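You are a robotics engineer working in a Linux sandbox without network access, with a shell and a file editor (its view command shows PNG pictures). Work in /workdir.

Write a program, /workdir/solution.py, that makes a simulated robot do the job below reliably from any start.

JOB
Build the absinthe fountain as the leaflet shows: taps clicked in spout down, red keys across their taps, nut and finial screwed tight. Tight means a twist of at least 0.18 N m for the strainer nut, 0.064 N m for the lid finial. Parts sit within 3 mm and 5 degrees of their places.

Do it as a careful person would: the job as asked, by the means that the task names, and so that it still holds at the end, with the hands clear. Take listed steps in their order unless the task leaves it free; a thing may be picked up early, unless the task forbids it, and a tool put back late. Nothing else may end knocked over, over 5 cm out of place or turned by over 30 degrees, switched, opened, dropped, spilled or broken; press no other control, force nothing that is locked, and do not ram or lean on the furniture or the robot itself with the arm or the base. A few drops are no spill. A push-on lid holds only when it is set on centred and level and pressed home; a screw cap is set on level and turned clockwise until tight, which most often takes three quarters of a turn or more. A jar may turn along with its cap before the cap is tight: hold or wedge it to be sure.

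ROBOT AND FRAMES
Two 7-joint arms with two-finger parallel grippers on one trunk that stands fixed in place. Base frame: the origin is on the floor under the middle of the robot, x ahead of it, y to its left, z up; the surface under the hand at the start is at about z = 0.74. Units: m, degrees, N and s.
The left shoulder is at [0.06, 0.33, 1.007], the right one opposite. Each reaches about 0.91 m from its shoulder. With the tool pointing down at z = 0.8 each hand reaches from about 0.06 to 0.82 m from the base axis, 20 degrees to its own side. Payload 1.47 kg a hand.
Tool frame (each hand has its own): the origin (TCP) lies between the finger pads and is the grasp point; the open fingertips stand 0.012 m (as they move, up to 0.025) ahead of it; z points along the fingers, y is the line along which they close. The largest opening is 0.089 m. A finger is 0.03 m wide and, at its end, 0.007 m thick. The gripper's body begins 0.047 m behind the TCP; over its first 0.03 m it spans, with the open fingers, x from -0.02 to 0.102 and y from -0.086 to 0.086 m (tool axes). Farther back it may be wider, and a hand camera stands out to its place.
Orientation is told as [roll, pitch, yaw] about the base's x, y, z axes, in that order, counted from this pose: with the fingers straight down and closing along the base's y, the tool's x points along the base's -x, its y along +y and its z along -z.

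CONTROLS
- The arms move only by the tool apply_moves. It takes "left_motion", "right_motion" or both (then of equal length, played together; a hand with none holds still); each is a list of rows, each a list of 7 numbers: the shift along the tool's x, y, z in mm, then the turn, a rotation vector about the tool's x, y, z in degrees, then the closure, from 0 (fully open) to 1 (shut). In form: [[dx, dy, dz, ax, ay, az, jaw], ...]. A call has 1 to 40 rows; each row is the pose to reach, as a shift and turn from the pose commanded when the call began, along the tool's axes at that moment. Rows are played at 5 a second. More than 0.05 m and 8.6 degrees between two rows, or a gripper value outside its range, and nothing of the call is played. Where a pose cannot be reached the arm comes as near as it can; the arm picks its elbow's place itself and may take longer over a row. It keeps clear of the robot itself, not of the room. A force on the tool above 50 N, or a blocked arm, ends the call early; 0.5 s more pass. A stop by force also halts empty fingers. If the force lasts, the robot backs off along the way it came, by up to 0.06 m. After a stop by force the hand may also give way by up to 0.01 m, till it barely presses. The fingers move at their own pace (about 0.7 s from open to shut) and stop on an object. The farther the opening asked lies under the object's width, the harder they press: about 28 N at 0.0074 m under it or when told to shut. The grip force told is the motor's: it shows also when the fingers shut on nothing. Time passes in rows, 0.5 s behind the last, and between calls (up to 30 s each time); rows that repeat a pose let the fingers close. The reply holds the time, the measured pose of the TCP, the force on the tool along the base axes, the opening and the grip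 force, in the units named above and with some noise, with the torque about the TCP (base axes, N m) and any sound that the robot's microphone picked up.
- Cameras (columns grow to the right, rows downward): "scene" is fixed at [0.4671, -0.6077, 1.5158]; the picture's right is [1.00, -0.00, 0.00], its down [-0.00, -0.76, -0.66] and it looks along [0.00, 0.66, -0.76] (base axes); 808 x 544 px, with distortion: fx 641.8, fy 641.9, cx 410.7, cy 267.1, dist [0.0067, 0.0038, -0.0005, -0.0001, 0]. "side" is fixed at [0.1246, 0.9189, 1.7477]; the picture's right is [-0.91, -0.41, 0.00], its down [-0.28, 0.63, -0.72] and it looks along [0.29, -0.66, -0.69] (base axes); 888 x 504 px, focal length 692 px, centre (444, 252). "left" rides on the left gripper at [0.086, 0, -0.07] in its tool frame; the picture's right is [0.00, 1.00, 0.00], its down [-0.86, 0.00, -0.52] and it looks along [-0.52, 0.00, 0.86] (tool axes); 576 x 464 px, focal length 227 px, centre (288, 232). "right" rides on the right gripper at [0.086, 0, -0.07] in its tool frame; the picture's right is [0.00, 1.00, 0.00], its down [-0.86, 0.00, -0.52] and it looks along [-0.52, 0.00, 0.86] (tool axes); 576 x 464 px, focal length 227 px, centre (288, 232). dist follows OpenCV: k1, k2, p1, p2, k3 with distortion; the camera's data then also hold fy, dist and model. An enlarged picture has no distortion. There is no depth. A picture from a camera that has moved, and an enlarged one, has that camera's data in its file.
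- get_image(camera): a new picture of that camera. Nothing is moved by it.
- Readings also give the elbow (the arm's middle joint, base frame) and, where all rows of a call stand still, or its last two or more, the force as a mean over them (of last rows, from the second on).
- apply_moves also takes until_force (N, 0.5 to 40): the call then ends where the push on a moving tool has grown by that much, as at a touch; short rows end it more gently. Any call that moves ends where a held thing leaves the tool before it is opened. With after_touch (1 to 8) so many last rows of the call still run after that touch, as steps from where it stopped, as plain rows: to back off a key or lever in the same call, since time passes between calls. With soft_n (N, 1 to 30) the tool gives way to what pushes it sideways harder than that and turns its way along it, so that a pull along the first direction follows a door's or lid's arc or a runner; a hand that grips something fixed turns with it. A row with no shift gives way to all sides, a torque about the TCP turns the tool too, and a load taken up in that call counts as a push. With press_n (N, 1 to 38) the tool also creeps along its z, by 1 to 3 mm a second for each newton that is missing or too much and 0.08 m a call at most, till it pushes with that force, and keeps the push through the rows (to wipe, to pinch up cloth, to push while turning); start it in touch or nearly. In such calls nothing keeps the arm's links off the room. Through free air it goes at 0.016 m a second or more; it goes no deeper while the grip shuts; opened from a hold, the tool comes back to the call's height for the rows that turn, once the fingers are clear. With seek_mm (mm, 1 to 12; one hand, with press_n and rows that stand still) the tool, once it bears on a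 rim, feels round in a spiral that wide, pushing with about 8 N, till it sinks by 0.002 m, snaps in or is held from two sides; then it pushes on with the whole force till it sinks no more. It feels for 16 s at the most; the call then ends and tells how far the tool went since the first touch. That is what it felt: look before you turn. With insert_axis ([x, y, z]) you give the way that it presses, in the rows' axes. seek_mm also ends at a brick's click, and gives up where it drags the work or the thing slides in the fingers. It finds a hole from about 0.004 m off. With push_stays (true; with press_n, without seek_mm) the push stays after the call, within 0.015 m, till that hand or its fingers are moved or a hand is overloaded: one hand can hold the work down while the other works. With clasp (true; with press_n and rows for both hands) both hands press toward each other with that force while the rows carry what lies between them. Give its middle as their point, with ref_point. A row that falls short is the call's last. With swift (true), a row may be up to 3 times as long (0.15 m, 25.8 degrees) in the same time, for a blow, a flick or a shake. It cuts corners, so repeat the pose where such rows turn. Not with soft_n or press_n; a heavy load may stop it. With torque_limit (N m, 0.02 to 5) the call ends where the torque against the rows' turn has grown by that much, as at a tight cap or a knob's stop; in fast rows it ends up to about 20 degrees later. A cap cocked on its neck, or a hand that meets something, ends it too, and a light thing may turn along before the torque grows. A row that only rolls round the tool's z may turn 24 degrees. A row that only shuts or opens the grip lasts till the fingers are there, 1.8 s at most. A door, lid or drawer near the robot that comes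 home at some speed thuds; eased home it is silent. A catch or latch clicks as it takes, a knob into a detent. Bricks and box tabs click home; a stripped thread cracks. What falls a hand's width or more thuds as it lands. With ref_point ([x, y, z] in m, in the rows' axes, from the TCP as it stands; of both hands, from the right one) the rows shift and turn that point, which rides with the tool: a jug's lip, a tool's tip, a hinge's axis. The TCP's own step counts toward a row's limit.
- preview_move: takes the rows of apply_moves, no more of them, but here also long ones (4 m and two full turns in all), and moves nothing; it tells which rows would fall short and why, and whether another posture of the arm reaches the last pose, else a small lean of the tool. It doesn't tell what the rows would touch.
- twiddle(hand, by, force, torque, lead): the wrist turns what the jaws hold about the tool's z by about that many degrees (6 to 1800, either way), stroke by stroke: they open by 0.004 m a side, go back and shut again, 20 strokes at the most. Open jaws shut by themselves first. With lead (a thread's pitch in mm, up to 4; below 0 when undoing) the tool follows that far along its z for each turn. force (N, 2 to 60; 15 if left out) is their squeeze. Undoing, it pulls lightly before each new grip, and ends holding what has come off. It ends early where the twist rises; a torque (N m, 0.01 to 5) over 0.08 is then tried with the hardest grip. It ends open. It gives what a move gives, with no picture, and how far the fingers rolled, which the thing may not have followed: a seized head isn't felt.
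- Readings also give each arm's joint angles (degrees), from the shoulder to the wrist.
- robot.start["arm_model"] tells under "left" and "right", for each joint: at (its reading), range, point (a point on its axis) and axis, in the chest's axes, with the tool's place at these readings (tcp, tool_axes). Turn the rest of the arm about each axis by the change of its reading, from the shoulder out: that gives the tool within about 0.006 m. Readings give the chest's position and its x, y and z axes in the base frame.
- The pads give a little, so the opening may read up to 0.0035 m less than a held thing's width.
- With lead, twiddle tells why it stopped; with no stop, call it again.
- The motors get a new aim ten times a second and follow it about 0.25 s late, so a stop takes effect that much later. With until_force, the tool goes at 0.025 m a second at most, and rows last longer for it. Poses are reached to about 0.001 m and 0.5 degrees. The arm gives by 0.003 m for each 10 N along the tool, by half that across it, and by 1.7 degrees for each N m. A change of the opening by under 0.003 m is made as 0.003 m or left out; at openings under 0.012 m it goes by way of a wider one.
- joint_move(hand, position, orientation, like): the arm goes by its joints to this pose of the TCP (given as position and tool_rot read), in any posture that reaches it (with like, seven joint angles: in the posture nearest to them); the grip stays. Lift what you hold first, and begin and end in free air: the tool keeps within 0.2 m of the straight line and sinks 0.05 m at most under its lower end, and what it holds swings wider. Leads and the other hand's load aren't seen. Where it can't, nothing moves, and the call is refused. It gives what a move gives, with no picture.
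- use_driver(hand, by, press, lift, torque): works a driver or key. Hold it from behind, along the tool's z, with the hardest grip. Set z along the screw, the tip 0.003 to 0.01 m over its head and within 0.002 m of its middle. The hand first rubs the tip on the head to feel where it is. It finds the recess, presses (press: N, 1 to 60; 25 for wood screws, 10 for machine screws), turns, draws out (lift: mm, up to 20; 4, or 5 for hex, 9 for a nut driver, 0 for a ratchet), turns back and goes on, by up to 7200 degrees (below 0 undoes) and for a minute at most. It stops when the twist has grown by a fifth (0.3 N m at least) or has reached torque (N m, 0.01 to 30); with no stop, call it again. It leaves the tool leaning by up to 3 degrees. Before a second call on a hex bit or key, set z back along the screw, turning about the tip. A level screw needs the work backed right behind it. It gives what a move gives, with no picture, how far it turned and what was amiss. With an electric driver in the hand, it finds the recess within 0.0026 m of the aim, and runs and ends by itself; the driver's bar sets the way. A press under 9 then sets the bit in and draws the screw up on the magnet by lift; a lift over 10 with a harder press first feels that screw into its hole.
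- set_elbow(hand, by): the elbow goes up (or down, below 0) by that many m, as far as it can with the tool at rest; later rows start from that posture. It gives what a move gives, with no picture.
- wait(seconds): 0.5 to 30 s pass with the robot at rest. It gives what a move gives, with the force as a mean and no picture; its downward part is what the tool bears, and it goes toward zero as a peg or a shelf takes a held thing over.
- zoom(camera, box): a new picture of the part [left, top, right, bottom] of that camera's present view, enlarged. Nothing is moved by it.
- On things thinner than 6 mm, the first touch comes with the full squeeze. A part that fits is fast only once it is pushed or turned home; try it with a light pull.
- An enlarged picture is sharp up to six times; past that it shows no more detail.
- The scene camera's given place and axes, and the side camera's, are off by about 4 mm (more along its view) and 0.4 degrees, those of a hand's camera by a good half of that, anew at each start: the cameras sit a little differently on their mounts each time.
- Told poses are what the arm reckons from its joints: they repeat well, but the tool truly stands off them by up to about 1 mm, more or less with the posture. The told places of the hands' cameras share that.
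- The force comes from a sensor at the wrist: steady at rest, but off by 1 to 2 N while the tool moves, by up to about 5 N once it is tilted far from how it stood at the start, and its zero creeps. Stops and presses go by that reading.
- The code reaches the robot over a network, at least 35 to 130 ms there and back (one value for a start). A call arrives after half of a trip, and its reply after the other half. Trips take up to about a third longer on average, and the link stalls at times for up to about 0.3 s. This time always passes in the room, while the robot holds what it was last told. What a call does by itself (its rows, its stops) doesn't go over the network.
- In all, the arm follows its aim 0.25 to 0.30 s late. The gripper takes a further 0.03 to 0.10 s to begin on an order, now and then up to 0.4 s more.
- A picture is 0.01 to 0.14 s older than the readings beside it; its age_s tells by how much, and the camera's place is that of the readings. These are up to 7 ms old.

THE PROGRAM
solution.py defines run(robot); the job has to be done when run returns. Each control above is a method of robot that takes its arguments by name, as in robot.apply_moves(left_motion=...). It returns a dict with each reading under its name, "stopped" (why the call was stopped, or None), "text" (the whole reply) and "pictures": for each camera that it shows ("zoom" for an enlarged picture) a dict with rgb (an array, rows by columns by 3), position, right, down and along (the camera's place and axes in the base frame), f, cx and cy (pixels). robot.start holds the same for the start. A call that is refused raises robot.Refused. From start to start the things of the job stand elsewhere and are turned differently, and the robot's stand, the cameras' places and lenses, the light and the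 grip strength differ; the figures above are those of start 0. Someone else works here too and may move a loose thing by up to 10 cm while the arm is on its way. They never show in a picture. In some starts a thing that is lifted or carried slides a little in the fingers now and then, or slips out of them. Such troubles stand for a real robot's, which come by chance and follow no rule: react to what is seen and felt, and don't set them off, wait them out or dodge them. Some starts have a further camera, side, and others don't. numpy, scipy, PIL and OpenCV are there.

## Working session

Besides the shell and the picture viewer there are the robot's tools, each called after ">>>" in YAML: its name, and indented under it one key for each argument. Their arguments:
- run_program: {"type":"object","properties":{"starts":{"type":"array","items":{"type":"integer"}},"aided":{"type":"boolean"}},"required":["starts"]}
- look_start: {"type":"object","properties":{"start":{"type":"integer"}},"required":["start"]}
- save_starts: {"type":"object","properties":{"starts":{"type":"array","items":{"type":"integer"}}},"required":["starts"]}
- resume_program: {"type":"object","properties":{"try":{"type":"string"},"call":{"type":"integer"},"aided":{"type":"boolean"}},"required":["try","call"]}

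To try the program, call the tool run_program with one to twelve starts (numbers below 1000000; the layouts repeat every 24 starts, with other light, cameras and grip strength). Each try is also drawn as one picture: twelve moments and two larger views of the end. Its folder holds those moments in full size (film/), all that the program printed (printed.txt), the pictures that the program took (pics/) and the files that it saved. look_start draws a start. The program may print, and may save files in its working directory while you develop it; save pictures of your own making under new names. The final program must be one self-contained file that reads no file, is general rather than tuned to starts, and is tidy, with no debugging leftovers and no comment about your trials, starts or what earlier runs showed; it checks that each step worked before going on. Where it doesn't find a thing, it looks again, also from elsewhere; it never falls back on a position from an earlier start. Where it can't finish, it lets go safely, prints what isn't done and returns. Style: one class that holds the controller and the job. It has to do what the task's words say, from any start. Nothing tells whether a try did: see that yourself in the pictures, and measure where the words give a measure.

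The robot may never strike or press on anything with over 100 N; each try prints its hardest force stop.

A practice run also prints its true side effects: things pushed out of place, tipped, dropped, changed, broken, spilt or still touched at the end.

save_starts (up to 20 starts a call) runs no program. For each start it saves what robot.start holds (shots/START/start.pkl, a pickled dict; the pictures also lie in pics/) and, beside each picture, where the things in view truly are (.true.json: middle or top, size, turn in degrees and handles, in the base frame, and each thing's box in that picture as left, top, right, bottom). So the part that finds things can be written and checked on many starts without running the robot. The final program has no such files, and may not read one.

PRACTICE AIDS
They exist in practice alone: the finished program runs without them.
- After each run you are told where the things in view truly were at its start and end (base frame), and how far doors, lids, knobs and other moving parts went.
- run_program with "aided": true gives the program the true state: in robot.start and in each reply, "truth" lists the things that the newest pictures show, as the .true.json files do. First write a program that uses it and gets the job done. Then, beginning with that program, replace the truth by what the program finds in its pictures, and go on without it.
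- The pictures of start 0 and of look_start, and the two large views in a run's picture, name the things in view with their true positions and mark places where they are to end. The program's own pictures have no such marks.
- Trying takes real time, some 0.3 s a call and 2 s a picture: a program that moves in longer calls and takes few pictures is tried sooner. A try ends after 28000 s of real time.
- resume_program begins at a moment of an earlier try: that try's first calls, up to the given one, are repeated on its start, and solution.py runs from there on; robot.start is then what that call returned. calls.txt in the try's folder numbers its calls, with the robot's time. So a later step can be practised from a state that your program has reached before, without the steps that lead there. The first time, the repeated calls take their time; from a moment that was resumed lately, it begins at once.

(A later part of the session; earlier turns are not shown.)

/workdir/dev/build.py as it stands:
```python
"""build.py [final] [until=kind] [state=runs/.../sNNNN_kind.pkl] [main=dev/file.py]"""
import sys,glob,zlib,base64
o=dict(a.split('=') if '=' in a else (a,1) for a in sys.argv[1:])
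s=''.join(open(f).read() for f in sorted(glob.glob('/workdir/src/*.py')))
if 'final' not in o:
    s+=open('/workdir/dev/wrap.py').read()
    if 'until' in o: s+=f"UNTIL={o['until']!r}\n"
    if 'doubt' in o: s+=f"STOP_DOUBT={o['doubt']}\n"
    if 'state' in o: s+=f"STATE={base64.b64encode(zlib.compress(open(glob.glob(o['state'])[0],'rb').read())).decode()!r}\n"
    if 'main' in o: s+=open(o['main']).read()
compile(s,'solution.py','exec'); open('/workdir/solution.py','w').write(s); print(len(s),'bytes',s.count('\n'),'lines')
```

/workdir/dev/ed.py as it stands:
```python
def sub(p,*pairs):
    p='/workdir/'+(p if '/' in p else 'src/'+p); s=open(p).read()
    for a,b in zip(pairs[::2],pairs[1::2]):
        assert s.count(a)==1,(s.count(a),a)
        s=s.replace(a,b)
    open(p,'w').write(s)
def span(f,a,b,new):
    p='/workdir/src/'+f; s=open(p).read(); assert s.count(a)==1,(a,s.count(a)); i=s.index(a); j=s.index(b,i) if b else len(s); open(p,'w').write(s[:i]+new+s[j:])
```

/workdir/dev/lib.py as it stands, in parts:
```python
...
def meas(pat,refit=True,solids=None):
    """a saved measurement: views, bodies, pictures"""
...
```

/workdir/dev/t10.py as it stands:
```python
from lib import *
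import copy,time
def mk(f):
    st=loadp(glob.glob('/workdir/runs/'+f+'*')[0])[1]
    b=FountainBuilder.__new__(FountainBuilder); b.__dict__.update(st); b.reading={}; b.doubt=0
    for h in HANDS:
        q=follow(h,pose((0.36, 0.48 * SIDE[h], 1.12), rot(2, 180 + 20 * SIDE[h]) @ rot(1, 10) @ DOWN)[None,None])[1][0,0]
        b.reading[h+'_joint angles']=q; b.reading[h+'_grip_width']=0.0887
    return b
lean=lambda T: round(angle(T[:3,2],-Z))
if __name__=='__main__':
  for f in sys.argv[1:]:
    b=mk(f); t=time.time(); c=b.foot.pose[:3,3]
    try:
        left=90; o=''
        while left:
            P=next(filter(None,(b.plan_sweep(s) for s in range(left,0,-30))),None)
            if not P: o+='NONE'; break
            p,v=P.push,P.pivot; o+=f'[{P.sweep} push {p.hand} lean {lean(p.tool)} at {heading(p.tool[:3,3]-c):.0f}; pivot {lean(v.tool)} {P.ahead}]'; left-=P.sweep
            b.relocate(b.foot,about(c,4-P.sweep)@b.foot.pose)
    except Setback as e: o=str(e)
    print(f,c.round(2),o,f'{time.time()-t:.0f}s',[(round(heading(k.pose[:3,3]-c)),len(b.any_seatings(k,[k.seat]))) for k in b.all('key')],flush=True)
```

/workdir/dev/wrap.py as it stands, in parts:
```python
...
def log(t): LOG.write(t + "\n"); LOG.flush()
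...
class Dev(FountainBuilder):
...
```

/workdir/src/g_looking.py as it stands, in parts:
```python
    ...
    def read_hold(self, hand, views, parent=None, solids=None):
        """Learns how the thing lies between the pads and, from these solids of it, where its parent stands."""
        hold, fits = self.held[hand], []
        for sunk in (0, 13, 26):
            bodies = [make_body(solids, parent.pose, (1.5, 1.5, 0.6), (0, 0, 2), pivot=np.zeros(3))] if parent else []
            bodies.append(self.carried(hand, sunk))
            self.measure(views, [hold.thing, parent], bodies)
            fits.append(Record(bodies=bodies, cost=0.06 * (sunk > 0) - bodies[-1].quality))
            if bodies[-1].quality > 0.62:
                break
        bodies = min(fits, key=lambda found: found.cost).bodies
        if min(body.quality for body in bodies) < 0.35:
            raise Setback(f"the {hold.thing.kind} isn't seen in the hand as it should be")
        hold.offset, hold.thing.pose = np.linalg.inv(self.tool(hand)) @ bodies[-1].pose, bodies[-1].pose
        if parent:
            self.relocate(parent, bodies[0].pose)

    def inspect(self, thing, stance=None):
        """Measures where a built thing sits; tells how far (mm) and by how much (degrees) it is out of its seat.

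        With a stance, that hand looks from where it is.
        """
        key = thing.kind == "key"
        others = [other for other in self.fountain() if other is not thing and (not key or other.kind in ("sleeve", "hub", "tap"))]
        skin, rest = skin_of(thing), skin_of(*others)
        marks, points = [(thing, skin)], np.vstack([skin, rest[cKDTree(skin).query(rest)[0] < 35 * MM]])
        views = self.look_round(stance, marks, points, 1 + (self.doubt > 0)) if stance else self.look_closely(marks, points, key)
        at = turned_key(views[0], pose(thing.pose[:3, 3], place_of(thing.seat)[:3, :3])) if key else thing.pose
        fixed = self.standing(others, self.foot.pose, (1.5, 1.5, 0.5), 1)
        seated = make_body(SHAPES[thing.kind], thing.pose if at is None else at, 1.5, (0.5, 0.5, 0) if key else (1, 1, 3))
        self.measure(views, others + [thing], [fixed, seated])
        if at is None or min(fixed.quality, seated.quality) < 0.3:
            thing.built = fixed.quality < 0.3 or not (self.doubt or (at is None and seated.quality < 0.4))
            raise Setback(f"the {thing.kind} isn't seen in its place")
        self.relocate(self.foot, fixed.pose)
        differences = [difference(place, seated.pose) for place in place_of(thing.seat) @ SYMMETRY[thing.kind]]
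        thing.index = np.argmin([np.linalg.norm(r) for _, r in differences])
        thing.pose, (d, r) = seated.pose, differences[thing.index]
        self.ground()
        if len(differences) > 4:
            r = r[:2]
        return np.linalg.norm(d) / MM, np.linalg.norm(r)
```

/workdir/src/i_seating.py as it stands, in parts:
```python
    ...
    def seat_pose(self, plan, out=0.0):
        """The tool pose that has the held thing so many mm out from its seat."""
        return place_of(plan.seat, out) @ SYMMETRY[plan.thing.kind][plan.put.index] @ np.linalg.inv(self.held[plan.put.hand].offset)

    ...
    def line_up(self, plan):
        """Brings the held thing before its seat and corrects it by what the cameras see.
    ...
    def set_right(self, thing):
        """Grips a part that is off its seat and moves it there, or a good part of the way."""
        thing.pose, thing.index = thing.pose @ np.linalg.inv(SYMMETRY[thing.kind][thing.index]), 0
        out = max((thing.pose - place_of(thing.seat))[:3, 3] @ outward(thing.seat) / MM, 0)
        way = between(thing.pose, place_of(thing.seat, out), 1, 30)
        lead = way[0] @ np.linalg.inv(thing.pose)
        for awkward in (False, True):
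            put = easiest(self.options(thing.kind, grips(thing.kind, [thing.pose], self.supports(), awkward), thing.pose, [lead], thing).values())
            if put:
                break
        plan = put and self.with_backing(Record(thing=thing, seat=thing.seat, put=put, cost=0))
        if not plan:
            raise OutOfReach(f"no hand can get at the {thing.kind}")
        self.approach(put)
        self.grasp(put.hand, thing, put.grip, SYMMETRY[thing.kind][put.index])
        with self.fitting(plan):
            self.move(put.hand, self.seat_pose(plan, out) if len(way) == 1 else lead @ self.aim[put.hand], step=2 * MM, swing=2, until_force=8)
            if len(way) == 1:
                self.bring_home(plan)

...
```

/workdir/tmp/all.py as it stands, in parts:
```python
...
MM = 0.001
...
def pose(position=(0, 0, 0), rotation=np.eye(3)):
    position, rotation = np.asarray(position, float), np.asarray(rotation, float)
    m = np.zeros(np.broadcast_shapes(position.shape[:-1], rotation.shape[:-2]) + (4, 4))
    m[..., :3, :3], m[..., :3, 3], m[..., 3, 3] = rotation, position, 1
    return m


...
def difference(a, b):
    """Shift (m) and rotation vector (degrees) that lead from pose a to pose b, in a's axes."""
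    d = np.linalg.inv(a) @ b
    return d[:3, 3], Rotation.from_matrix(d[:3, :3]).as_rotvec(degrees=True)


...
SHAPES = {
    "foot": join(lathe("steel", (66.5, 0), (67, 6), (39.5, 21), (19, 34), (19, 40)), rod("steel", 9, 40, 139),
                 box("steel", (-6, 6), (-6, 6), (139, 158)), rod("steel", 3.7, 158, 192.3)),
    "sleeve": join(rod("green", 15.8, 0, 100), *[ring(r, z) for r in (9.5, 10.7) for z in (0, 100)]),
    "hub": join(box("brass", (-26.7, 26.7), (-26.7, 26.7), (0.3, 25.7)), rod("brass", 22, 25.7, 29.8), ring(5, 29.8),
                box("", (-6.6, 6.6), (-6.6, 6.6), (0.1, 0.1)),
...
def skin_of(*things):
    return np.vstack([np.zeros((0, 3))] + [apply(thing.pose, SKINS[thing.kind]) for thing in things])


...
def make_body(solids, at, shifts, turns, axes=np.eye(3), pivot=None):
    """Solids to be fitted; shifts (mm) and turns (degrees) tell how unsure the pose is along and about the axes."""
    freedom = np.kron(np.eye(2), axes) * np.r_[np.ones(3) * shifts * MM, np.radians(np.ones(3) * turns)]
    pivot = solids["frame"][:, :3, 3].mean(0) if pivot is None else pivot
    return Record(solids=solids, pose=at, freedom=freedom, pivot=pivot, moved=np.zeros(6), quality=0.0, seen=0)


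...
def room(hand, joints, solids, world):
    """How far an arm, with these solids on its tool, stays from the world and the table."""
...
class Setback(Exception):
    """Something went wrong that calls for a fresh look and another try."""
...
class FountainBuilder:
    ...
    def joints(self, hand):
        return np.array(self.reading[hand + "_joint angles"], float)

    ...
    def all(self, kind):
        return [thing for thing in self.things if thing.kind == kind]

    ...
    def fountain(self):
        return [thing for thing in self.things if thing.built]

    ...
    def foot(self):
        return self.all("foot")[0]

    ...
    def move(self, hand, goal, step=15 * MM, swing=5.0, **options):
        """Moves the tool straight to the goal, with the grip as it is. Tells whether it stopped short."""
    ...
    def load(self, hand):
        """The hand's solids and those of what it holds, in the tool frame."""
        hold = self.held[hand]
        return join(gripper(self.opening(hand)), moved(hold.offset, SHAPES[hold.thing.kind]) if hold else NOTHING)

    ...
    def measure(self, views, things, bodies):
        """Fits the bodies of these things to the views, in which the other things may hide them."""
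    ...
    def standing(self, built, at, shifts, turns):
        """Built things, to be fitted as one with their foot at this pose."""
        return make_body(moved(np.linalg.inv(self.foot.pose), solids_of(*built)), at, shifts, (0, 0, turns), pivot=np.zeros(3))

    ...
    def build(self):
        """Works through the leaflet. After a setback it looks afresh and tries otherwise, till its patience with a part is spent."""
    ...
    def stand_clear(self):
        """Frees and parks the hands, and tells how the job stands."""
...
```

```bash
cd /workdir; sed -n '/^def make_body/,$p' src/d_vision.py; cat dev/lib.py; grep -hE "^   m[0-9]+_.._finial q=.* q=" runs/06[19]*/log.txt runs/075*/log.txt | awk '{print $2}' | tr '\n' ' '
```

```text
def make_body(solids, at, shifts, turns, axes=np.eye(3), pivot=None):
    """Solids to be fitted; shifts (mm) and turns (degrees) tell how unsure the pose is along and about the axes."""
    freedom = np.kron(np.eye(2), axes) * np.r_[np.ones(3) * shifts * MM, np.radians(np.ones(3) * turns)]
    pivot = solids["frame"][:, :3, 3].mean(0) if pivot is None else pivot
    return Record(solids=solids, pose=at, freedom=freedom, pivot=pivot, moved=np.zeros(6), quality=0.0, seen=0)


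def best_guess(traces, levers, blurs, guesses, random):
    """The amounts of the free motions that put most edge points on picture edges, found by improving on the guesses."""
    count = sum(map(len, levers))
    for blur in blurs:
        scores = -0.004 * count * (guesses ** 2).sum(1)
        for found, lever in zip(traces, levers):
            every = len(lever) // 150 + 1
            few = Record(offsets=found.offsets[::every], strengths=found.strengths[::every], pixel=found.pixel)
            scores += every * agreement(few, guesses @ lever[::every].T, blur).max(-1).sum(-1)
        elite = guesses[np.argsort(-scores)[:20]]
        jitter = np.minimum(0.4, 0.6 * blur / np.sqrt(sum((lever ** 2).sum(0) for lever in levers) / (count + 1) + 1e-12))
        guesses = np.vstack([elite, np.repeat(elite, 20, 0) + random.normal(size=(400, len(jitter))) * jitter])
    return elite[0]


def fit(views, bodies, slack=0.8 * MM):
    """Moves the bodies onto the edges in the views. Each view but the first may itself be off by the slack."""
    def look(body, reach):
        others = [moved(b.pose, opaque(b.solids)) for b in bodies if b is not body]
        return [trace(view, moved(pose(drift) @ body.pose, body.solids),
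                      join(view.blockers, *[moved(pose(drift), other) for other in others]), reach)
                for view, drift in zip(views, drifts)]

    def place(body, spread, coarse, fine):
        radius = np.linalg.norm(surface(body.solids, 10 * MM) - body.pivot, axis=1).max()
        reach = 2.5 * spread * np.hypot(np.abs(body.freedom[:3]).max(), 0.7 * radius * np.abs(body.freedom[3:]).max())
        traces = look(body, np.clip(reach, 3 * MM, 25 * MM))
        nudge(body, best_guess(traces, [leverage(found, body) for found in traces], np.geomspace(max(reach / 8, coarse), fine, 5),
                               random.normal(size=(1200, 6)) * 1.2 * spread, random))

    drifts = np.zeros((len(views), 3))
    random = np.random.default_rng(0)
    for body in bodies:
        place(body, 1, max(slack, 0.3 * MM), max(slack / 2, 0.3 * MM))
    if slack and len(views) > 1:
        for j, traces in enumerate(zip(*[look(body, 3 * slack) for body in bodies])):
            drifts[j] = slack * best_guess(traces, [found.normals * slack for found in traces], np.geomspace(slack / 2, 0.3 * MM, 3),
                                           random.normal(size=(600, 3)), random)
        for body in bodies:
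            body.pose = pose(drifts[0]) @ body.pose
        drifts -= drifts[0].copy()
        for body in bodies:
            place(body, 0.4, 0.6 * MM, 0.3 * MM)

    size = 6 * len(bodies)
    for blurs in ((1.0, 0.7, 0.5), (0.5, 0.3, 0.2), (0.2, 0.2)):
        rows = []
        for i, body in enumerate(bodies):
            for j, found in enumerate(look(body, 2.5 * blurs[0] * MM)):
                lever = np.zeros((len(found.points), size + drifts.size))
                lever[:, 6 * i:6 * i + 6] = leverage(found, body)
                lever[:, size + 3 * j:size + 3 * j + 3] = found.normals * slack * (j > 0)
                rows.append((body, found, lever))
        before = np.r_[np.concatenate([body.moved for body in bodies]), drifts.ravel() / (slack + 1e-12)]
        step = np.zeros(len(before))
        for blur in blurs:
            normal, pull = np.eye(len(step)), -before
            for _, found, lever in rows:
                match = agreement(found, lever @ step, blur * MM)
                target = np.take_along_axis(found.offsets, match.argmax(1)[:, None], 1)[:, 0]
                weighted = lever.T * match.max(1) / (0.4 * MM + 2 * found.pixel) ** 2
                normal, pull = normal + weighted @ lever, pull + weighted @ target
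            step = np.linalg.solve(normal, pull)
        for i, body in enumerate(bodies):
            nudge(body, step[6 * i:6 * i + 6])
        drifts += step[size:].reshape(-1, 3) * slack
    for body in bodies:
        match = np.concatenate([agreement(found, lever @ step, 0.3 * MM).max(1) for b, found, lever in rows if b is body])
        body.quality, body.seen = match.sum() / (len(match) + 5), len(match)
    return drifts


def turned_key(view, at):
    """A standing key's pose, turned so that its wing is as wide as the red patch in every direction; None if no turn fits."""
    red = view.colours @ (1, 0.7, 0) > 0.3
    patches = cv2.findContours(red.astype(np.uint8), cv2.RETR_EXTERNAL, cv2.CHAIN_APPROX_NONE)[0]
    if not patches:
        return None
    centre = project(view, apply(at, WING_CORE.mean(0))).tolist()
    patch = max(patches, key=lambda outline: cv2.pointPolygonTest(outline, centre, True))
    ways, poses = rot(2, np.arange(0, 180, 2))[:, :2, 0].T, at @ turn(2, np.arange(-90, 90, 0.25))
    cores = project(view, np.array([apply(turned, WING_CORE) for turned in poses]))
    rims = (np.ptp(patch[:, 0] @ ways, axis=0) - np.ptp(cores @ ways, axis=1)) / 2 * np.linalg.norm(view.eye - at[:3, 3]) / view.f
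    best = np.abs(rims - np.median(rims, 1)[:, None]).mean(1).argmin()
    fits = np.abs(rims[best] - WING_RIM).mean() < MM and cv2.pointPolygonTest(patch, centre, True) > -0.02 * view.f
    return poses[best] if fits else None
import glob,pickle,json,sys
sys.path.insert(0,'/workdir/dev')
from show import sheet
open('/workdir/tmp/all.py','w').write(''.join(open(f).read() for f in sorted(glob.glob('/workdir/src/*.py')))); exec(compile(open('/workdir/tmp/all.py').read(),'/workdir/tmp/all.py','exec'))
def loadp(f): return pickle.load(open(f,'rb'))
def toolof(P,h):
    L=P['read']; return pose(L[h+'_position'],Rotation.from_euler('xyz',L[h+'_tool_rot'],degrees=True).as_matrix()@DOWN)
def camof(P): return pose(P['position'],np.stack([P['right'],P['down'],P['along']],1))
def proj(P,pts,C=None):
    C=camof(P) if C is None else C
    p=(pts-C[:3,3])@C[:3,:3]; return p[...,:2]/p[...,2:]*P['f']+[P['cx'],P['cy']]
def draw(P,solids,C=None,sc=1,gain=1,col=(0,255,0),im=None,sp=1*MM):
    C=camof(P) if C is None else C
    if im is None: im=cv2.resize((255*(P['rgb']/255.)**(1/gain)).astype(np.uint8),None,fx=sc,fy=sc,interpolation=cv2.INTER_CUBIC)
    p,t=edges(solids,C[:3,3],sp); p=p[(p-C[:3,3])@C[:3,2]>0.01]
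    for u,v in proj(P,p,C)*sc:
        if 0<=u<im.shape[1] and 0<=v<im.shape[0]: im[int(v),int(u)]=col
    return im
NONE=np.zeros(0,SOLID)
def drawv(v,P,solids,sc=1,gain=1.3,col=(0,255,0),im=None,sp=1*MM,block=None):
    if im is None: im=cv2.resize((255*(P['rgb']/255.)**(1/gain)).astype(np.uint8),None,fx=sc,fy=sc,interpolation=cv2.INTER_CUBIC)
    p,t=edges(solids,v.eye,sp); p=p[(p-v.eye)@v.camera[:3,2]>0.01]
    p=p[~hidden(v.blockers if block is None else block,v.eye,p,0.3*MM)]
    for u,w in (project(v,p)+0.5)*sc:
        if 0<=u<im.shape[1] and 0<=w<im.shape[0]: im[int(w),int(u)]=col
    return im
CAL0={'left':np.array([-0.61,-1.97,-2.69]),'right':np.array([3.69,-0.21,-4.07])}
def oldview(P,h,w=None,cal=CAL0):
    C=camof(P); T=C@np.linalg.inv(CAMERA); C=T@shift(*-cal[h])@CAMERA
    return make_view(P,C,NONE if w is None else moved(T,gripper(w)[:12]))
def rect(v,P,T,u,w,ppm,grid=5,gain=1.5,solids=None):
    """picture resampled on the plane x-z of frame T; u,w limits in mm"""
    U,W=np.meshgrid(np.arange(u[0],u[1],1/ppm),np.arange(w[1],w[0],-1/ppm))
    px=project(v,apply(T,np.stack([U,0*U,W],-1)*MM))
    src=(255*(P['rgb']/255.)**(1/gain)).astype(np.uint8)
    im=cv2.remap(src,px[...,0],px[...,1],cv2.INTER_CUBIC)
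    if solids is not None:
        p,t=edges(solids,v.eye,0.4*MM); p=p[~hidden(v.blockers,v.eye,p,0.3*MM)]; Ti=np.linalg.inv(T); e=apply(Ti,v.eye); q=apply(Ti,p); q=e+(q-e)*(e[1]/(e[1]-q[:,1]))[:,None]
        for a,b in zip((q[:,0]/MM-u[0])*ppm,(w[1]-q[:,2]/MM)*ppm):
            if 0<=a<im.shape[1]-1 and 0<=b<im.shape[0]-1: im[int(b+.5),int(a+.5)]=(0,255,0)
    for a in range(-200,400,grid):
        for b in range(-200,400,grid):
            x,y=int((a-u[0])*ppm),int((w[1]-b)*ppm)
            if 0<x<im.shape[1]-1 and 0<y<im.shape[0]-1: im[y-1:y+1,x-1:x+1]=(0,255,255) if a%10==0 and b%10==0 else (0,100,255)
        if a%10==0:
            cv2.putText(im,str(a),(int((a-u[0])*ppm)-6,10),0,0.35,(255,255,0),1); cv2.putText(im,str(a),(0,int((w[1]-a)*ppm)+3),0,0.35,(255,255,0),1)
    return im
def facing(v,T): return pose(T[:3,3],rot(2,heading(T[:3,3]-v.eye)-90))
NAMES={'stem sleeve':'sleeve','tap hub':'hub','tap key':'key','bowl seal':'seal','fountain bowl':'bowl','fountain lid':'lid','drip tap':'tap','strainer nut':'nut','lid finial':'finial','tap holder':'tap holder','key holder':'key holder'}
def truth(s): return [t for t in json.load(open(f'/workdir/shots/{s}/pics/000_scene.true.json'))['things'] if t['name'] in NAMES]
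def survey(s,run=37):
    out=[]
    for h in HANDS:
        Ps=[loadp(f'/workdir/runs/{run:03d}_start{s}/x_f{h[0]}{i}.pkl') for i in (0,1)]
        b=make_body(pads(88.7),np.eye(4),2.5,0); fit([make_view(P,CAMERA,NONE) for P in Ps],[b],0)
        for i in range(3):
            P=loadp(f'/workdir/runs/{run:03d}_start{s}/x_s{h[0]}{i}.pkl'); T=toolof(P,h)
            out.append((make_view(P,T@np.linalg.inv(b.pose)@CAMERA,moved(T,gripper(88.7)[:12])),P))
    return out
def meas(pat,refit=True,solids=None):
    """a saved measurement: views, bodies, pictures"""
    import copy
    V,B=loadp(sorted(glob.glob('/workdir/runs/'+pat+'*.pkl'))[0]); views=[]; Ps=[]
    for v in V:
        P=dict(v['lens'],rgb=cv2.imdecode(v['rgb'],1)); w=make_view(P,v['camera'],v['blockers']); w.hands=v['hands']; views.append(w); Ps.append(P)
    for i,sl in (solids or {}).items(): B[i].solids=sl
    if refit:
        dr=fit(views,B,1.5*MM)
        for w,d in zip(views,dr):
            w.camera=pose(-d)@w.camera; w.eye=w.camera[:3,3]
    return views,B,Ps
q=0.81/1041 q=0.84/1028 q=0.79/1018 q=0.79/935 q=0.80/923 q=0.74/782 q=0.79/810 q=0.83/927 q=0.79/932 q=0.84/993 q=0.79/935 q=0.81/848 q=0.82/908 q=0.77/974 q=0.32/775 q=0.31/787 q=0.39/663 q=0.30/848 q=0.32/756 q=0.30/657 q=0.18/656 q=0.27/991 q=0.27/971 
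```

```bash
cd /workdir/dev; cat > t21.py <<'EOF'
from t10 import *
b=mk('075_start75/s1237'); lid=b.all('lid')[0]; P0=lid.pose.copy()
for pat in ('075_start75/m1270_06','075_start75/m1285_09','075_start75/m1237_02'):
    views,B,Ps=meas(pat,False); views=views[-2:]
    for sh,tl in ((1.5,1),(2,2),(3,3),(3,5)):
        t=time.time(); others=[o for o in b.fountain() if o is not lid]
        fixed=b.standing(others,b.foot.pose,(1.5,1.5,0.5),1); seated=make_body(SHAPES['lid'],P0,sh,(tl,tl,3))
        b.measure(views,others+[lid]+b.all('finial'),[fixed,seated])
        d,r=difference(P0,seated.pose); print(pat[-8:],sh,tl,f'{fixed.quality:.2f} {seated.quality:.2f}',(d/MM).round(1),r.round(1),f'{time.time()-t:.1f}s')
EOF
python3 t21.py
```

```text
m1270_06 1.5 1 0.49 0.46 [-7.1  2.9  4.8] [ 5.8  5.8 -0.2] 3.7s
m1270_06 2 2 0.58 0.73 [-11.3   8.    4.8] [ 8.7 11.2 -1.7] 3.6s
m1270_06 3 3 0.57 0.65 [-11.6   6.4   5.4] [ 8.9 11.1 -0.8] 3.6s
m1270_06 3 5 0.55 0.66 [-11.7   6.1   5.5] [ 8.9 11.   0.4] 3.6s
m1285_09 1.5 1 0.43 0.55 [-12.    6.5   3.4] [ 8.5 11.3 -2.5] 5.3s
m1285_09 2 2 0.41 0.55 [-11.    8.1   4.5] [ 8.6 11.3 -5.1] 5.7s
m1285_09 3 3 0.48 0.74 [-11.1   8.    4.5] [ 8.7 11.3 -2. ] 6.2s
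m1285_09 3 5 0.48 0.73 [-11.1   7.9   4.5] [ 8.5 11.4 -4.4] 5.8s
m1237_02 1.5 1 0.41 0.74 [-1.5 -1.7 -2.3] [0.1 0.2 0.6] 5.9s
m1237_02 2 2 0.41 0.74 [-1.5 -1.7 -2.3] [0.1 0.2 0.4] 6.5s
m1237_02 3 3 0.41 0.74 [-1.5 -1.7 -2.3] [0.1 0.2 0.4] 5.5s
m1237_02 3 5 0.41 0.73 [-1.5 -1.7 -2.3] [0.1 0.2 0.3] 5.3s
```

```bash
cd /workdir/dev; python3 - <<'EOF'
from ed import *
sub('g_looking.py','''        if min(body.quality for body in bodies) < 0.35:
            raise Setback(f"the {hold.thing.kind} isn't seen in the hand as it should be")
''','''        if parent and parent.kind == "lid" and bodies[0].quality < 0.55:
            parent.done = False
            raise Setback("the lid doesn't lie as it was put")
        if min(body.quality for body in bodies) < 0.35:
            raise Setback(f"the {hold.thing.kind} isn't seen in the hand as it should be")
''','''        seated = make_body(SHAPES[thing.kind], thing.pose if at is None else at, 1.5, (0.5, 0.5, 0) if key else (1, 1, 3))
''','''        freedom = {"key": (1.5, (0.5, 0.5, 0)), "lid": (3, 3)}.get(thing.kind, (1.5, (1, 1, 3)))
        seated = make_body(SHAPES[thing.kind], thing.pose if at is None else at, *freedom)
''')
sub('i_seating.py','''            self.move(put.hand, self.seat_pose(plan, out) if len(way) == 1 else lead @ self.aim[put.hand], step=2 * MM, swing=2, until_force=8)
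''','''            if thing.kind == "lid":
                self.move(put.hand, pose(Z * 20 * MM) @ self.aim[put.hand], step=3 * MM)
                self.line_up(plan)
            else:
                self.move(put.hand, self.seat_pose(plan, out) if len(way) == 1 else lead @ self.aim[put.hand], step=2 * MM, swing=2, until_force=8)
''','''"""Grips a part that is off its seat and moves it there, or a good part of the way."""''','''"""Grips a part that is off its seat and moves it there, or a good part of the way. The lid is lifted and set on afresh."""''')
EOF
cat > x_knock.py <<'EOF'
def lidpos(b):
    T = b.robot._r.get_image(camera="scene")["truth"]; T = T.get("things", []) if isinstance(T, dict) else T
    return [(t.get("centre"), t.get("yaw")) for t in T if t["name"] == "fountain lid"]
_cmd = Dev.command
def command(self, control, **a):
    q0 = self.joints(a["hand"]) if control == "joint_move" else None
    r = _cmd(self, control, **a)
    if control == "joint_move":
        h = a["hand"]; w = cKDTree(skin_of(*self.fountain())); q1 = self.joints(h)
        gaps = [round(room(h, q, self.load(h), w) / MM) for q in np.linspace(q0, q1, 21)]
        log(f"Q {h} from {q0.round().tolist()} like {np.round(a['like']).tolist()} off {(q1 - a['like']).round(1).tolist()} gaps {gaps if min(gaps) < 15 else ''}")
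    if self.robot.n < 1260 and control != "wait": log(f"X #{self.robot.n} {lidpos(self)}")
    return r
Dev.command = command
def main(b):
    b.key_out_of_reach = False
    b.build(); b.stand_clear()
EOF
cd ..; python3 dev/build.py state=runs/075_start75/s1237_finial.pkl main=dev/x_knock.py
```

```text
209763 bytes 2512 lines
```

>>> resume_program:
  try: "075_start75"
  call: 1237
  aided: true

```text
start 75: the program ran to its end; ended at 3714 s after 592 calls; force stops 0; side effects: none; picture: runs/076_start75/film.png
truly, at the start (base frame, m): stem sleeve middle [0.698, 0.091, 0.79], turned 7.0 degrees; tap hub middle [0.724, -0.171, 0.755], turned 164.0 degrees; tap key middle [0.376, -0.33, 0.756], turned 42.0 degrees; tap key middle [0.469, -0.325, 0.756], turned 162.0 degrees; tap key middle [0.5, -0.055, 0.756], turned 6.0 degrees; tap key middle [0.471, -0.204, 0.756], turned -47.0 degrees; bowl seal middle [0.769, -0.275, 0.744], turned 27.0 degrees; fountain bowl middle [0.71, 0.189, 0.782], turned 90.0 degrees; fountain lid middle [0.567, 0.194, 0.765], turned 78.0 degrees; drip tap middle [0.412, 0.195, 0.761], turned -86.0 degrees; drip tap middle [0.416, 0.143, 0.761], turned -86.0 degrees; drip tap middle [0.42, 0.091, 0.761], turned -86.0 degrees; drip tap middle [0.423, 0.04, 0.761], turned -86.0 degrees; strainer nut middle [0.578, -0.238, 0.752], turned -43.0 degrees; lid finial middle [0.494, -0.15, 0.751], turned 78.0 degrees; tap holder middle [0.424, 0.118, 0.748], turned -86.0 degrees
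truly, at the end (base frame, m): stem sleeve middle [0.621, -0.011, 0.83], turned -10.0 degrees; tap hub middle [0.621, -0.011, 0.895], turned 178.0 degrees; tap key middle [0.55, -0.008, 0.906], turned -96.0 degrees; tap key middle [0.619, -0.082, 0.906], turned 1.0 degrees; tap key middle [0.692, -0.013, 0.906], turned -91.0 degrees; tap key middle [0.623, 0.061, 0.906], turned -170.0 degrees; bowl seal middle [0.621, -0.01, 0.914], turned 82.0 degrees; fountain bowl middle [0.621, -0.01, 0.961], turned 55.0 degrees; fountain lid middle [0.662, -0.001, 1.029], turned -29.0 degrees; drip tap middle [0.623, 0.049, 0.889], turned 178.0 degrees; drip tap middle [0.619, -0.07, 0.889], turned -2.0 degrees; drip tap middle [0.68, -0.013, 0.889], turned 88.0 degrees; drip tap middle [0.562, -0.009, 0.889], turned -92.0 degrees; strainer nut middle [0.621, -0.011, 0.957], turned 148.0 degrees; lid finial middle [0.531, 0.178, 0.751], turned 172.0 degrees; carrying post middle [0.42, 0.435, 0.825], turned 90.0 degrees
2380 s: the lid doesn't lie as it was put
2530 s: the lid isn't seen in its place
2654 s: the lid is off its seat: 6.2 mm, 6.3 degrees
2683 s: the right hand closed to 0 mm instead of 22
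2797 s: the lid isn't seen in its place
3028 s: no lid was found
3262 s: no lid was found
3482 s: no lid was found
3712 s: no lid was found
3714 s: not done: lid, finial
calls 1810 real 4399 cpu 834
```

```bash
cd /workdir; grep -E "^X|^== |^Q.*gaps \[" runs/076_start75/log.txt | cut -c1-260 | head -60
```

```text
== step finial at call 1237 clock 2325.8 real 2534 cpu 2
X #1238 [([0.622, -0.01, 1.022], 49.0)]
X #1239 [([0.622, -0.01, 1.022], 49.0)]
X #1240 [([0.622, -0.01, 1.022], 49.0)]
X #1241 [([0.622, -0.01, 1.022], 49.0)]
== take finial at [ 0.508 -0.16   0.754] w=23 right lean 20 cost 1.7 -> right lean 80 cost 2.1 
X #1242 [([0.622, -0.01, 1.022], 49.0)]
X #1243 [([0.622, -0.01, 1.022], 49.0)]
X #1244 [([0.622, -0.01, 1.022], 49.0)]
X #1245 [([0.622, -0.01, 1.022], 49.0)]
X #1246 [([0.622, -0.01, 1.022], 49.0)]
X #1249 [([0.622, -0.01, 1.022], 49.0)]
X #1250 [([0.622, -0.01, 1.022], 49.0)]
X #1251 [([0.622, -0.01, 1.022], 49.0)]
X #1252 [([0.622, -0.01, 1.022], 49.0)]
X #1253 [([0.622, -0.01, 1.022], 49.0)]
X #1254 [([0.622, -0.01, 1.022], 49.0)]
X #1255 [([0.622, -0.01, 1.022], 49.0)]
X #1256 [([0.662, -0.001, 1.029], -29.0)]
Q right from [101.0, 13.0, -82.0, 128.0, -16.0, 3.0, -35.0] like [92.0, 27.0, -75.0, 132.0, -19.0, -46.0, -142.0] off [-0.3, 0.8, -0.3, -0.0, -0.4, -0.7, 0.8] gaps [15, 15, 15, 15, 15, 15, 13, 13, 15, 15, 15, 15, 15, 15, 15, 15, 15, 15, 15, 15, 15]
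X #1257 [([0.662, -0.001, 1.029], -29.0)]
X #1258 [([0.662, -0.001, 1.029], -29.0)]
== #1269 2380s SETBACK the lid doesn't lie as it was put
== take finial at [ 0.619 -0.011  1.078] w=23 held -> right lean 20 cost 1.7 STOPOVER
== step lid at call 1285 clock 2410.7 real 2646 cpu 13
== step lid at call 1323 clock 2481.9 real 2758 cpu 77
Q right from [4.0, 30.0, 9.0, 85.0, 40.0, 69.0, 75.0] like [-12.0, -3.0, 4.0, 106.0, 20.0, 74.0, 34.0] off [4.0, -0.2, -3.9, 0.2, -0.1, -0.2, 0.0] gaps [13, 15, 15, 15, 15, 15, 15, 15, 15, 15, 15, 15, 15, 15, 15, 15, 15, 15, 15, 15, 15]
== #1335 2530s SETBACK the lid isn't seen in its place
== step lid at call 1335 clock 2529.6 real 2798 cpu 86
== step lid at call 1370 clock 2603.4 real 2903 cpu 139
Q right from [3.0, 30.0, 10.0, 86.0, 39.0, 69.0, 75.0] like [-12.0, -3.0, 5.0, 106.0, 20.0, 74.0, 34.0] off [3.5, 0.2, -3.5, -0.3, -0.1, 0.3, 0.0] gaps [14, 15, 15, 15, 15, 15, 15, 15, 15, 15, 15, 15, 15, 15, 15, 15, 15, 15, 15, 15, 15]
== #1383 2654s the lid is off its seat: 6.2 mm, 6.3 degrees
== #1396 2683s SETBACK the right hand closed to 0 mm instead of 22
== step lid at call 1398 clock 2686.8 real 2966 cpu 146
== step lid at call 1433 clock 2748.6 real 3058 cpu 195
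== #1446 2797s SETBACK the lid isn't seen in its place
== step lid at call 1446 clock 2797.4 real 3099 cpu 202
Q right from [31.0, 7.0, 4.0, 106.0, -5.0, 36.0, 8.0] like [6.0, 0.0, 2.0, 113.0, 8.0, 63.0, -67.0] off [7.5, -0.1, -7.7, 0.2, 0.2, -0.1, 0.1] gaps [15, 15, 15, 15, 15, 15, 15, 14, 15, 15, 15, 15, 15, 15, 15, 15, 15, 15, 15, 15, 15]
== step lid at call 1532 clock 2993.9 real 3395 cpu 354
== #1536 3028s SETBACK no lid was found
== step lid at call 1536 clock 3027.9 real 3417 cpu 354
Q right from [40.0, -4.0, -5.0, 106.0, -22.0, 54.0, 45.0] like [57.0, 7.0, -16.0, 113.0, -29.0, 39.0, 60.0] off [-2.8, 0.0, 2.9, -0.2, -0.3, 0.3, 0.4] gaps [15, 15, 15, 15, 15, 15, 15, 15, 15, 15, 15, 15, 15, 15, 15, 15, 15, 15, 14, 14, 14]
Q right from [54.0, 7.0, -13.0, 113.0, -29.0, 40.0, 60.0] like [44.0, -11.0, -5.0, 120.0, -27.0, 68.0, 90.0] off [-1.7, -0.1, 1.5, 0.1, 0.3, -0.3, -0.2] gaps [14, 15, 15, 15, 15, 15, 15, 15, 15, 15, 15, 15, 15, 15, 15, 15, 15, 15, 15, 15, 15]
== step lid at call 1626 clock 3224.6 real 3730 cpu 526
== #1630 3262s SETBACK no lid was found
== step lid at call 1630 clock 3261.7 real 3754 cpu 527
Q left from [-4.0, 4.0, 12.0, 119.0, 21.0, 30.0, -37.0] like [-11.0, -2.0, 50.0, 126.0, -8.0, 25.0, 15.0] off [3.7, 0.3, -3.6, -0.3, -0.5, 0.4, 0.5] gaps [15, 15, 15, 15, 15, 15, 15, 15, 15, 15, 15, 14, 13, 15, 15, 15, 15, 15, 15, 15, 15]
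Q right from [23.0, 9.0, -14.0, 108.0, -2.0, 32.0, 8.0] like [31.0, -9.0, -1.0, 135.0, -0.0, 23.0, 0.0] off [1.7, 0.1, -1.9, -0.1, -0.1, 0.1, -0.1] gaps [15, 15, 15, 15, 15, 15, 15, 15, 15, 15, 15, 15, 14, 14, 15, 15, 15, 15, 15, 15, 15]
Q right from [-14.0, -3.0, 6.0, 106.0, 21.0, 74.0, 34.0] like [4.0, 30.0, 8.0, 85.0, 40.0, 69.0, 75.0] off [-0.6, 0.0, 0.7, 0.2, -0.4, -0.1, 0.0] gaps [15, 15, 15, 15, 15, 15, 15, 15, 15, 15, 15, 15, 15, 15, 15, 15, 15, 15, 15, 15, 14]
== step lid at call 1714 clock 3449.2 real 4045 cpu 677
Q right from [4.0, 30.0, 9.0, 86.0, 40.0, 69.0, 75.0] like [-12.0, -3.0, 4.0, 106.0, 20.0, 74.0, 34.0] off [3.9, -0.0, -4.0, -0.1, -0.2, 0.0, 0.0] gaps [13, 15, 15, 15, 15, 15, 15, 15, 15, 15, 15, 15, 15, 15, 15, 15, 15, 15, 15, 15, 15]
== #1718 3482s SETBACK no lid was found
== step lid at call 1718 clock 3482.4 real 4067 cpu 677
== step lid at call 1803 clock 3672.1 real 4370 cpu 834
== #1808 3712s SETBACK no lid was found
== #1810 3714s not done: lid, finial
```

```bash
cd /workdir; wc -l src/*; cat src/e_planning.py
```

```text
   252 src/a_geometry.py
   133 src/b_robot.py
   161 src/c_parts.py
   161 src/d_vision.py
   217 src/d_wide.py
   238 src/e_planning.py
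   225 src/f_builder.py
   241 src/g_looking.py
   300 src/h_handling.py
   212 src/i_seating.py
   262 src/j_job.py
  2402 total


# ---------------------------------------------------------------- planning: room, grips and routes

AMPLE = 15 * MM
BACK_OFF = 60.0
LIFT = [shift(z=45)]


def room_for(solids, world):
    """How far the solids stay from the world's points, up to an ample distance."""
    centres, radii = solids["frame"][:, :3, 3], np.linalg.norm(half_sizes(solids), axis=1) + AMPLE
    close = world.query(centres, distance_upper_bound=radii.max())[0] < radii
    if not close.any():
        return AMPLE
    near = np.unique(np.concatenate(world.query_ball_point(centres[close], radii[close], return_sorted=False)))
    return min(AMPLE, distance(solids[close], world.data[near]).min())


def room(hand, joints, solids, world):
    """How far an arm, with these solids on its tool, stays from the world and the table."""
    tool, elbow, wrist = forward(hand, joints)
    centres, radii = arm_balls(tool, elbow, wrist)
    solids = moved(tool, solids)
    gaps = np.minimum(world.query(centres, distance_upper_bound=0.12)[0], centres[:, 2] - TABLE) - radii
    return min(gaps.min(), lowest(solids).min() - TABLE, room_for(solids, world))


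def crowding(gap):
    """The cost of having little room."""
    return np.inf if gap < MM else 2 * (1 - gap / AMPLE) ** 2 + 2 * MM / gap


def cheapest(bounds, evaluate, tries=np.inf):
    """The cheapest of some options; evaluate(i) gives option i or None, and costs no less than bounds[i]."""
    best = None
    for count, i in enumerate(np.argsort(bounds)):
        if count >= tries or not bounds[i] < (best.cost if best else np.inf):
            break
        option = evaluate(i)
        if option and option.cost < (best.cost if best else np.inf):
            best = option
    return best


def struck(points, leaning, offsets, low, high, margin):
    """For each offset (aside, past) of the pads in a leaning frame, whether they meet points that lie low to high mm to a side."""
    x, y, z = apply(np.linalg.inv(leaning), points).T / MM
    near = (np.abs(y) > low) & (np.abs(y) < high) & (z > -40) & (z < 20) & (np.abs(x) < 32)
    return ((np.abs(x[near] - offsets[:, :1]) < 16 + margin) & (z[near] < offsets[:, 1:] + margin)).any(1)


@lru_cache(None)
def grip_choices(kind, awkward=False):
    """For each pinch and lean of the hand, the grips that the kind's own shape allows, best first."""
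    choices, pinches = [], AWKWARD_PINCHES.get(kind, []) if awkward else PINCHES[kind]
    for (frame, width, depth), lean in product(pinches, np.arange(-180, 180, 5 if kind == "tap" else 10)):
        leaning = frame @ pose(rotation=DOWN) @ turn(1, lean)
        offsets = np.array(list(product(np.arange(-13, 13.1), np.arange(2, depth + 0.1))))
        if kind != "bowl":
            offsets = offsets[~struck(SKINS[kind], leaning, offsets, width / 2 + 1, width / 2 + 8, 0.4)]
        aside, past = offsets.T
        costs = 4 / np.minimum(15 - np.abs(aside), past) + np.abs(aside) / 20 + (depth - past) / 20
        order = np.argsort(costs)
        tools = leaning @ shift(aside, 0, past - fingertip(width))
        choices.append(Record(leaning=leaning, width=width, offsets=offsets[order], tools=tools[order],
                              grips=[Record(tool=tools[i], width=width, spare=14, cost=costs[i]) for i in order]))
    return [choice for choice in choices if choice.grips]


def grips(kind, places, supports, awkward=False):
    """The best grip for each pinch and lean with which the pads clear the table and the supports at all the places."""
    best = []
    for choice in grip_choices(kind, awkward):
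        tools = np.array(places)[:, None] @ choice.tools
        tips = tools[..., 2, :] @ shift([-16, -16, 16, 16], np.array([-1, 1, -1, 1]) * (choice.width / 2 + 14), fingertip(choice.width))[:, :, 3].T
        usable = ((tips.min(-1) > TABLE + 1.3 * MM) & (tools[..., 2, 2] < 0)).all(0)
        for place in places if usable.any() else ():
            usable &= ~struck(supports, place @ choice.leaning, choice.offsets, choice.width / 2 - 1.5, choice.width / 2 + 15, 1.5)
        if usable.any():
            best.append(choice.grips[usable.argmax()])
    return best


def above_base(grip):
    """The grip moved up a screwed part so far that the pads can't close on what lies under it."""
    x, _, z = apply(np.linalg.inv(grip.tool), np.arange(-10, 3)[:, None] * MM * Z).T / MM
    overlap = np.sum((np.abs(x) < 16) & (z < fingertip(grip.width)))
    return Record(**{**vars(grip), "tool": shift(z=overlap) @ grip.tool})


def opening_for(grip):
    return min(round(grip.width) + grip.spare, FULL_OPENING)


def spout_slack(grip):
    """How far open pads can swing about the stem without touching the spout between them (degrees)."""
    return np.degrees((opening_for(grip) - grip.width) / SPOUT_REACH)


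def stances(hand, chosen, places, leads, world):
    """For each grip that can be used at one of the places, the cheapest way to stand so, by the grip's id.

    The hand must be able to back off along its fingers, and to carry the thing along the leads (moves in the room).
    """
    tools = places[None] @ np.array([grip.tool for grip in chosen]).reshape(-1, 1, 4, 4)
    g, p = np.nonzero(tools[..., 2, 2] < -0.1)
    if not len(g):
        return {}
    ways = np.stack([tools[g, p], tools[g, p] @ shift(z=-25), tools[g, p] @ shift(z=-BACK_OFF)]
                    + [lead @ tools[g, p] for lead in leads], 1)
    strain, joints = follow(hand, ways)
    strain += 0.7 * (1 + ways[:, 0, 2, 2])

    def evaluate(i):
        solids = gripper(opening_for(chosen[g[i]]))
        gaps = []
        for q in joints[i]:
            gaps.append(room(hand, q, solids, world))
            if gaps[-1] < MM:
                return None
        body = room(hand, joints[i, 0], solids[12:], world)
        return Record(cost=strain[i] + crowding(min(gaps)) / 3 + crowding(body - 3 * MM) + crowding(gaps[2] - 4 * MM),
                      hand=hand, grip=chosen[g[i]], index=p[i], joints=joints[i], tool=ways[i, 0])

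    found = [cheapest(np.where(g == k, strain, np.inf), evaluate, 8) for k in np.unique(g)]
    return {(hand, id(stance.grip)): stance for stance in found if stance}


def swept(stance):
    """Points on the arm in each posture of a stance."""
    return [arm_skin(stance.hand, joints, opening_for(stance.grip)) for joints in stance.joints]


def pairs(picks, puts):
    """The plans that use the same hand and grip at both ends."""
    return [Record(pick=pick, put=puts[key], cost=pick.grip.cost + pick.cost + puts[key].cost)
            for key, pick in picks.items() if key in puts]


def grips_of(found):
    """The different grips that these stances use."""
    return list({id(stance.grip): stance.grip for stance in found}.values())


def easiest(found):
    """The stance with the least cost, counting that of its grip; None if there is none."""
    return min(found, key=lambda stance: stance.cost + stance.grip.cost, default=None)


def arc(hand, joints, centre, solids, world):
    """The widest swing of a tool about the vertical through the centre, up to 120 degrees: its angles and postures."""
    tool = forward(hand, joints)[0]
    postures, strains = {0: joints}, {0: 0.0}
    for sense in (1, -1):
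        angles, before = sense * np.arange(10, 121, 10), joints
        for a, strain, options in zip(angles, *inverse(hand, about(centre, angles) @ tool)):
            jump = np.abs(options - before).max(1)
            spare = np.minimum(options * mirror(hand) - JOINT_LOW, JOINT_HIGH - options * mirror(hand)).min(1)
            costs = np.where((jump < 30) & (spare > 10), strain + jump / 30, np.inf)
            before = options[costs.argmin()]
            if costs.min() == np.inf or room(hand, before, solids, world) < 3 * MM:
                break
            postures[a], strains[a] = before, strain[costs.argmin()]
    while len(postures) > 13:
        del postures[max((min(postures), max(postures)), key=strains.get)]
    return Record(first=max(postures), last=min(postures), postures=list(postures.values()))


def between_hands(giver, taker):
    """How far two hands that grip the same thing stay apart while either comes in or backs off."""
    gaps = []
    for (tool, grip), (other, its_grip) in ((giver, taker), (taker, giver)):
        standing = cKDTree(apply(other, hand_skin(round(its_grip.width))))
        gaps += [room_for(moved(tool @ shift(z=-back), gripper(opening_for(grip))), standing) for back in (0, 20, 40)]
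    return min(gaps)


def meet(giver, taker, places, worlds):
    """The easiest of the places for a thing to pass between two hands, each given as (hand, tool on the thing, grip)."""
    backs = shift(z=[0, -25, -BACK_OFF])
    found = [follow(hand, (places @ tool)[:, None] @ backs) for hand, tool, _ in (giver, taker)]
    strain = found[0][0] + found[1][0]

    def evaluate(i):
        sides = [Record(hand=hand, grip=grip, joints=joints[i]) for (hand, _, grip), (_, joints) in zip((giver, taker), found)]
        gaps = []
        for side, other in (sides, sides[::-1]):
            facing = cKDTree(np.vstack(swept(other)))
            for q in side.joints:
                centres, radii = arm_balls(*forward(side.hand, q))
                gaps += [room(side.hand, q, gripper(opening_for(side.grip)), worlds[side.hand]), (facing.query(centres)[0] - radii).min()]
        return Record(cost=strain[i], give=sides[0], accept=sides[1]) if min(gaps) > 0.9 * AMPLE else None

    return cheapest(strain, evaluate, 15)


def route(hand, start, goal, solids, world, random, spread):
    """Postures to pass through from one posture to another, sought so many degrees round the straight way; None if there are none."""
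    ends = forward(hand, np.array([start, goal]))[0]
    spare = np.array([room(hand, q, solids, world) for q in (start, goal)])

    def free(joints):
        away = np.linalg.norm(forward(hand, joints)[0][:3, 3] - ends[:, :3, 3], axis=1)
        return room(hand, joints, solids, world) > min(AMPLE, (spare + 0.1 * away).min()) - 2 * MM

    def passable(a, b):
        count = int(np.abs(b - a) @ (1, 1, 0.7, 0.7, 0.4, 0.4, 0.2) / 1.5) + 1
        return all(free(a + (b - a) * t) for t in random.permutation(spaced(count, 1)))

    if not spread and passable(start, goal):
        return [goal]
    blends = start + (goal - start) * np.clip(random.uniform(-0.4, 1.4, (120, 1)), 0, 1) + random.normal(size=(120, 7)) * spread
    tools = forward(hand, blends)[0]
    inward = unit((SHOULDER[hand] - tools[:, :3, 3]) * (1, 1, 0))
    steps = Z + inward * random.uniform(-0.3, 1, (120, 1)) + random.normal(size=(120, 3)) * 0.4
    strain, joints = inverse(hand, pose(steps * random.uniform(0.02, 0.18, (120, 1))) @ tools)
    strain += np.abs(joints - blends[:, None]).sum(-1) / 30
    nodes = [joints[i, k] for i, k in enumerate(strain.argmin(1)) if strain[i, k] < np.inf]
    nodes = np.array([start, goal] + list(filter(free, nodes)))
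    lengths = np.linalg.norm((nodes[:, None] - nodes) * (2, 2, 1.5, 1.5, 1, 1, 0.5), axis=-1) + 20
    lengths[0, 1] = lengths[1, 0] = 0
    checked = set()
    for _ in range(300):
        before = dijkstra(lengths, indices=0, return_predecessors=True)[1]
        if before[1] < 0:
            break
        path = [1]
        while path[0] != 0:
            path.insert(0, before[path[0]])
        for a, b in zip(path, path[1:]):
            if (a, b) not in checked and not passable(nodes[a], nodes[b]):
                lengths[a, b] = lengths[b, a] = 0
                break
            checked.add((a, b))
        else:
            return list(nodes[path[1:]])
    return None
```

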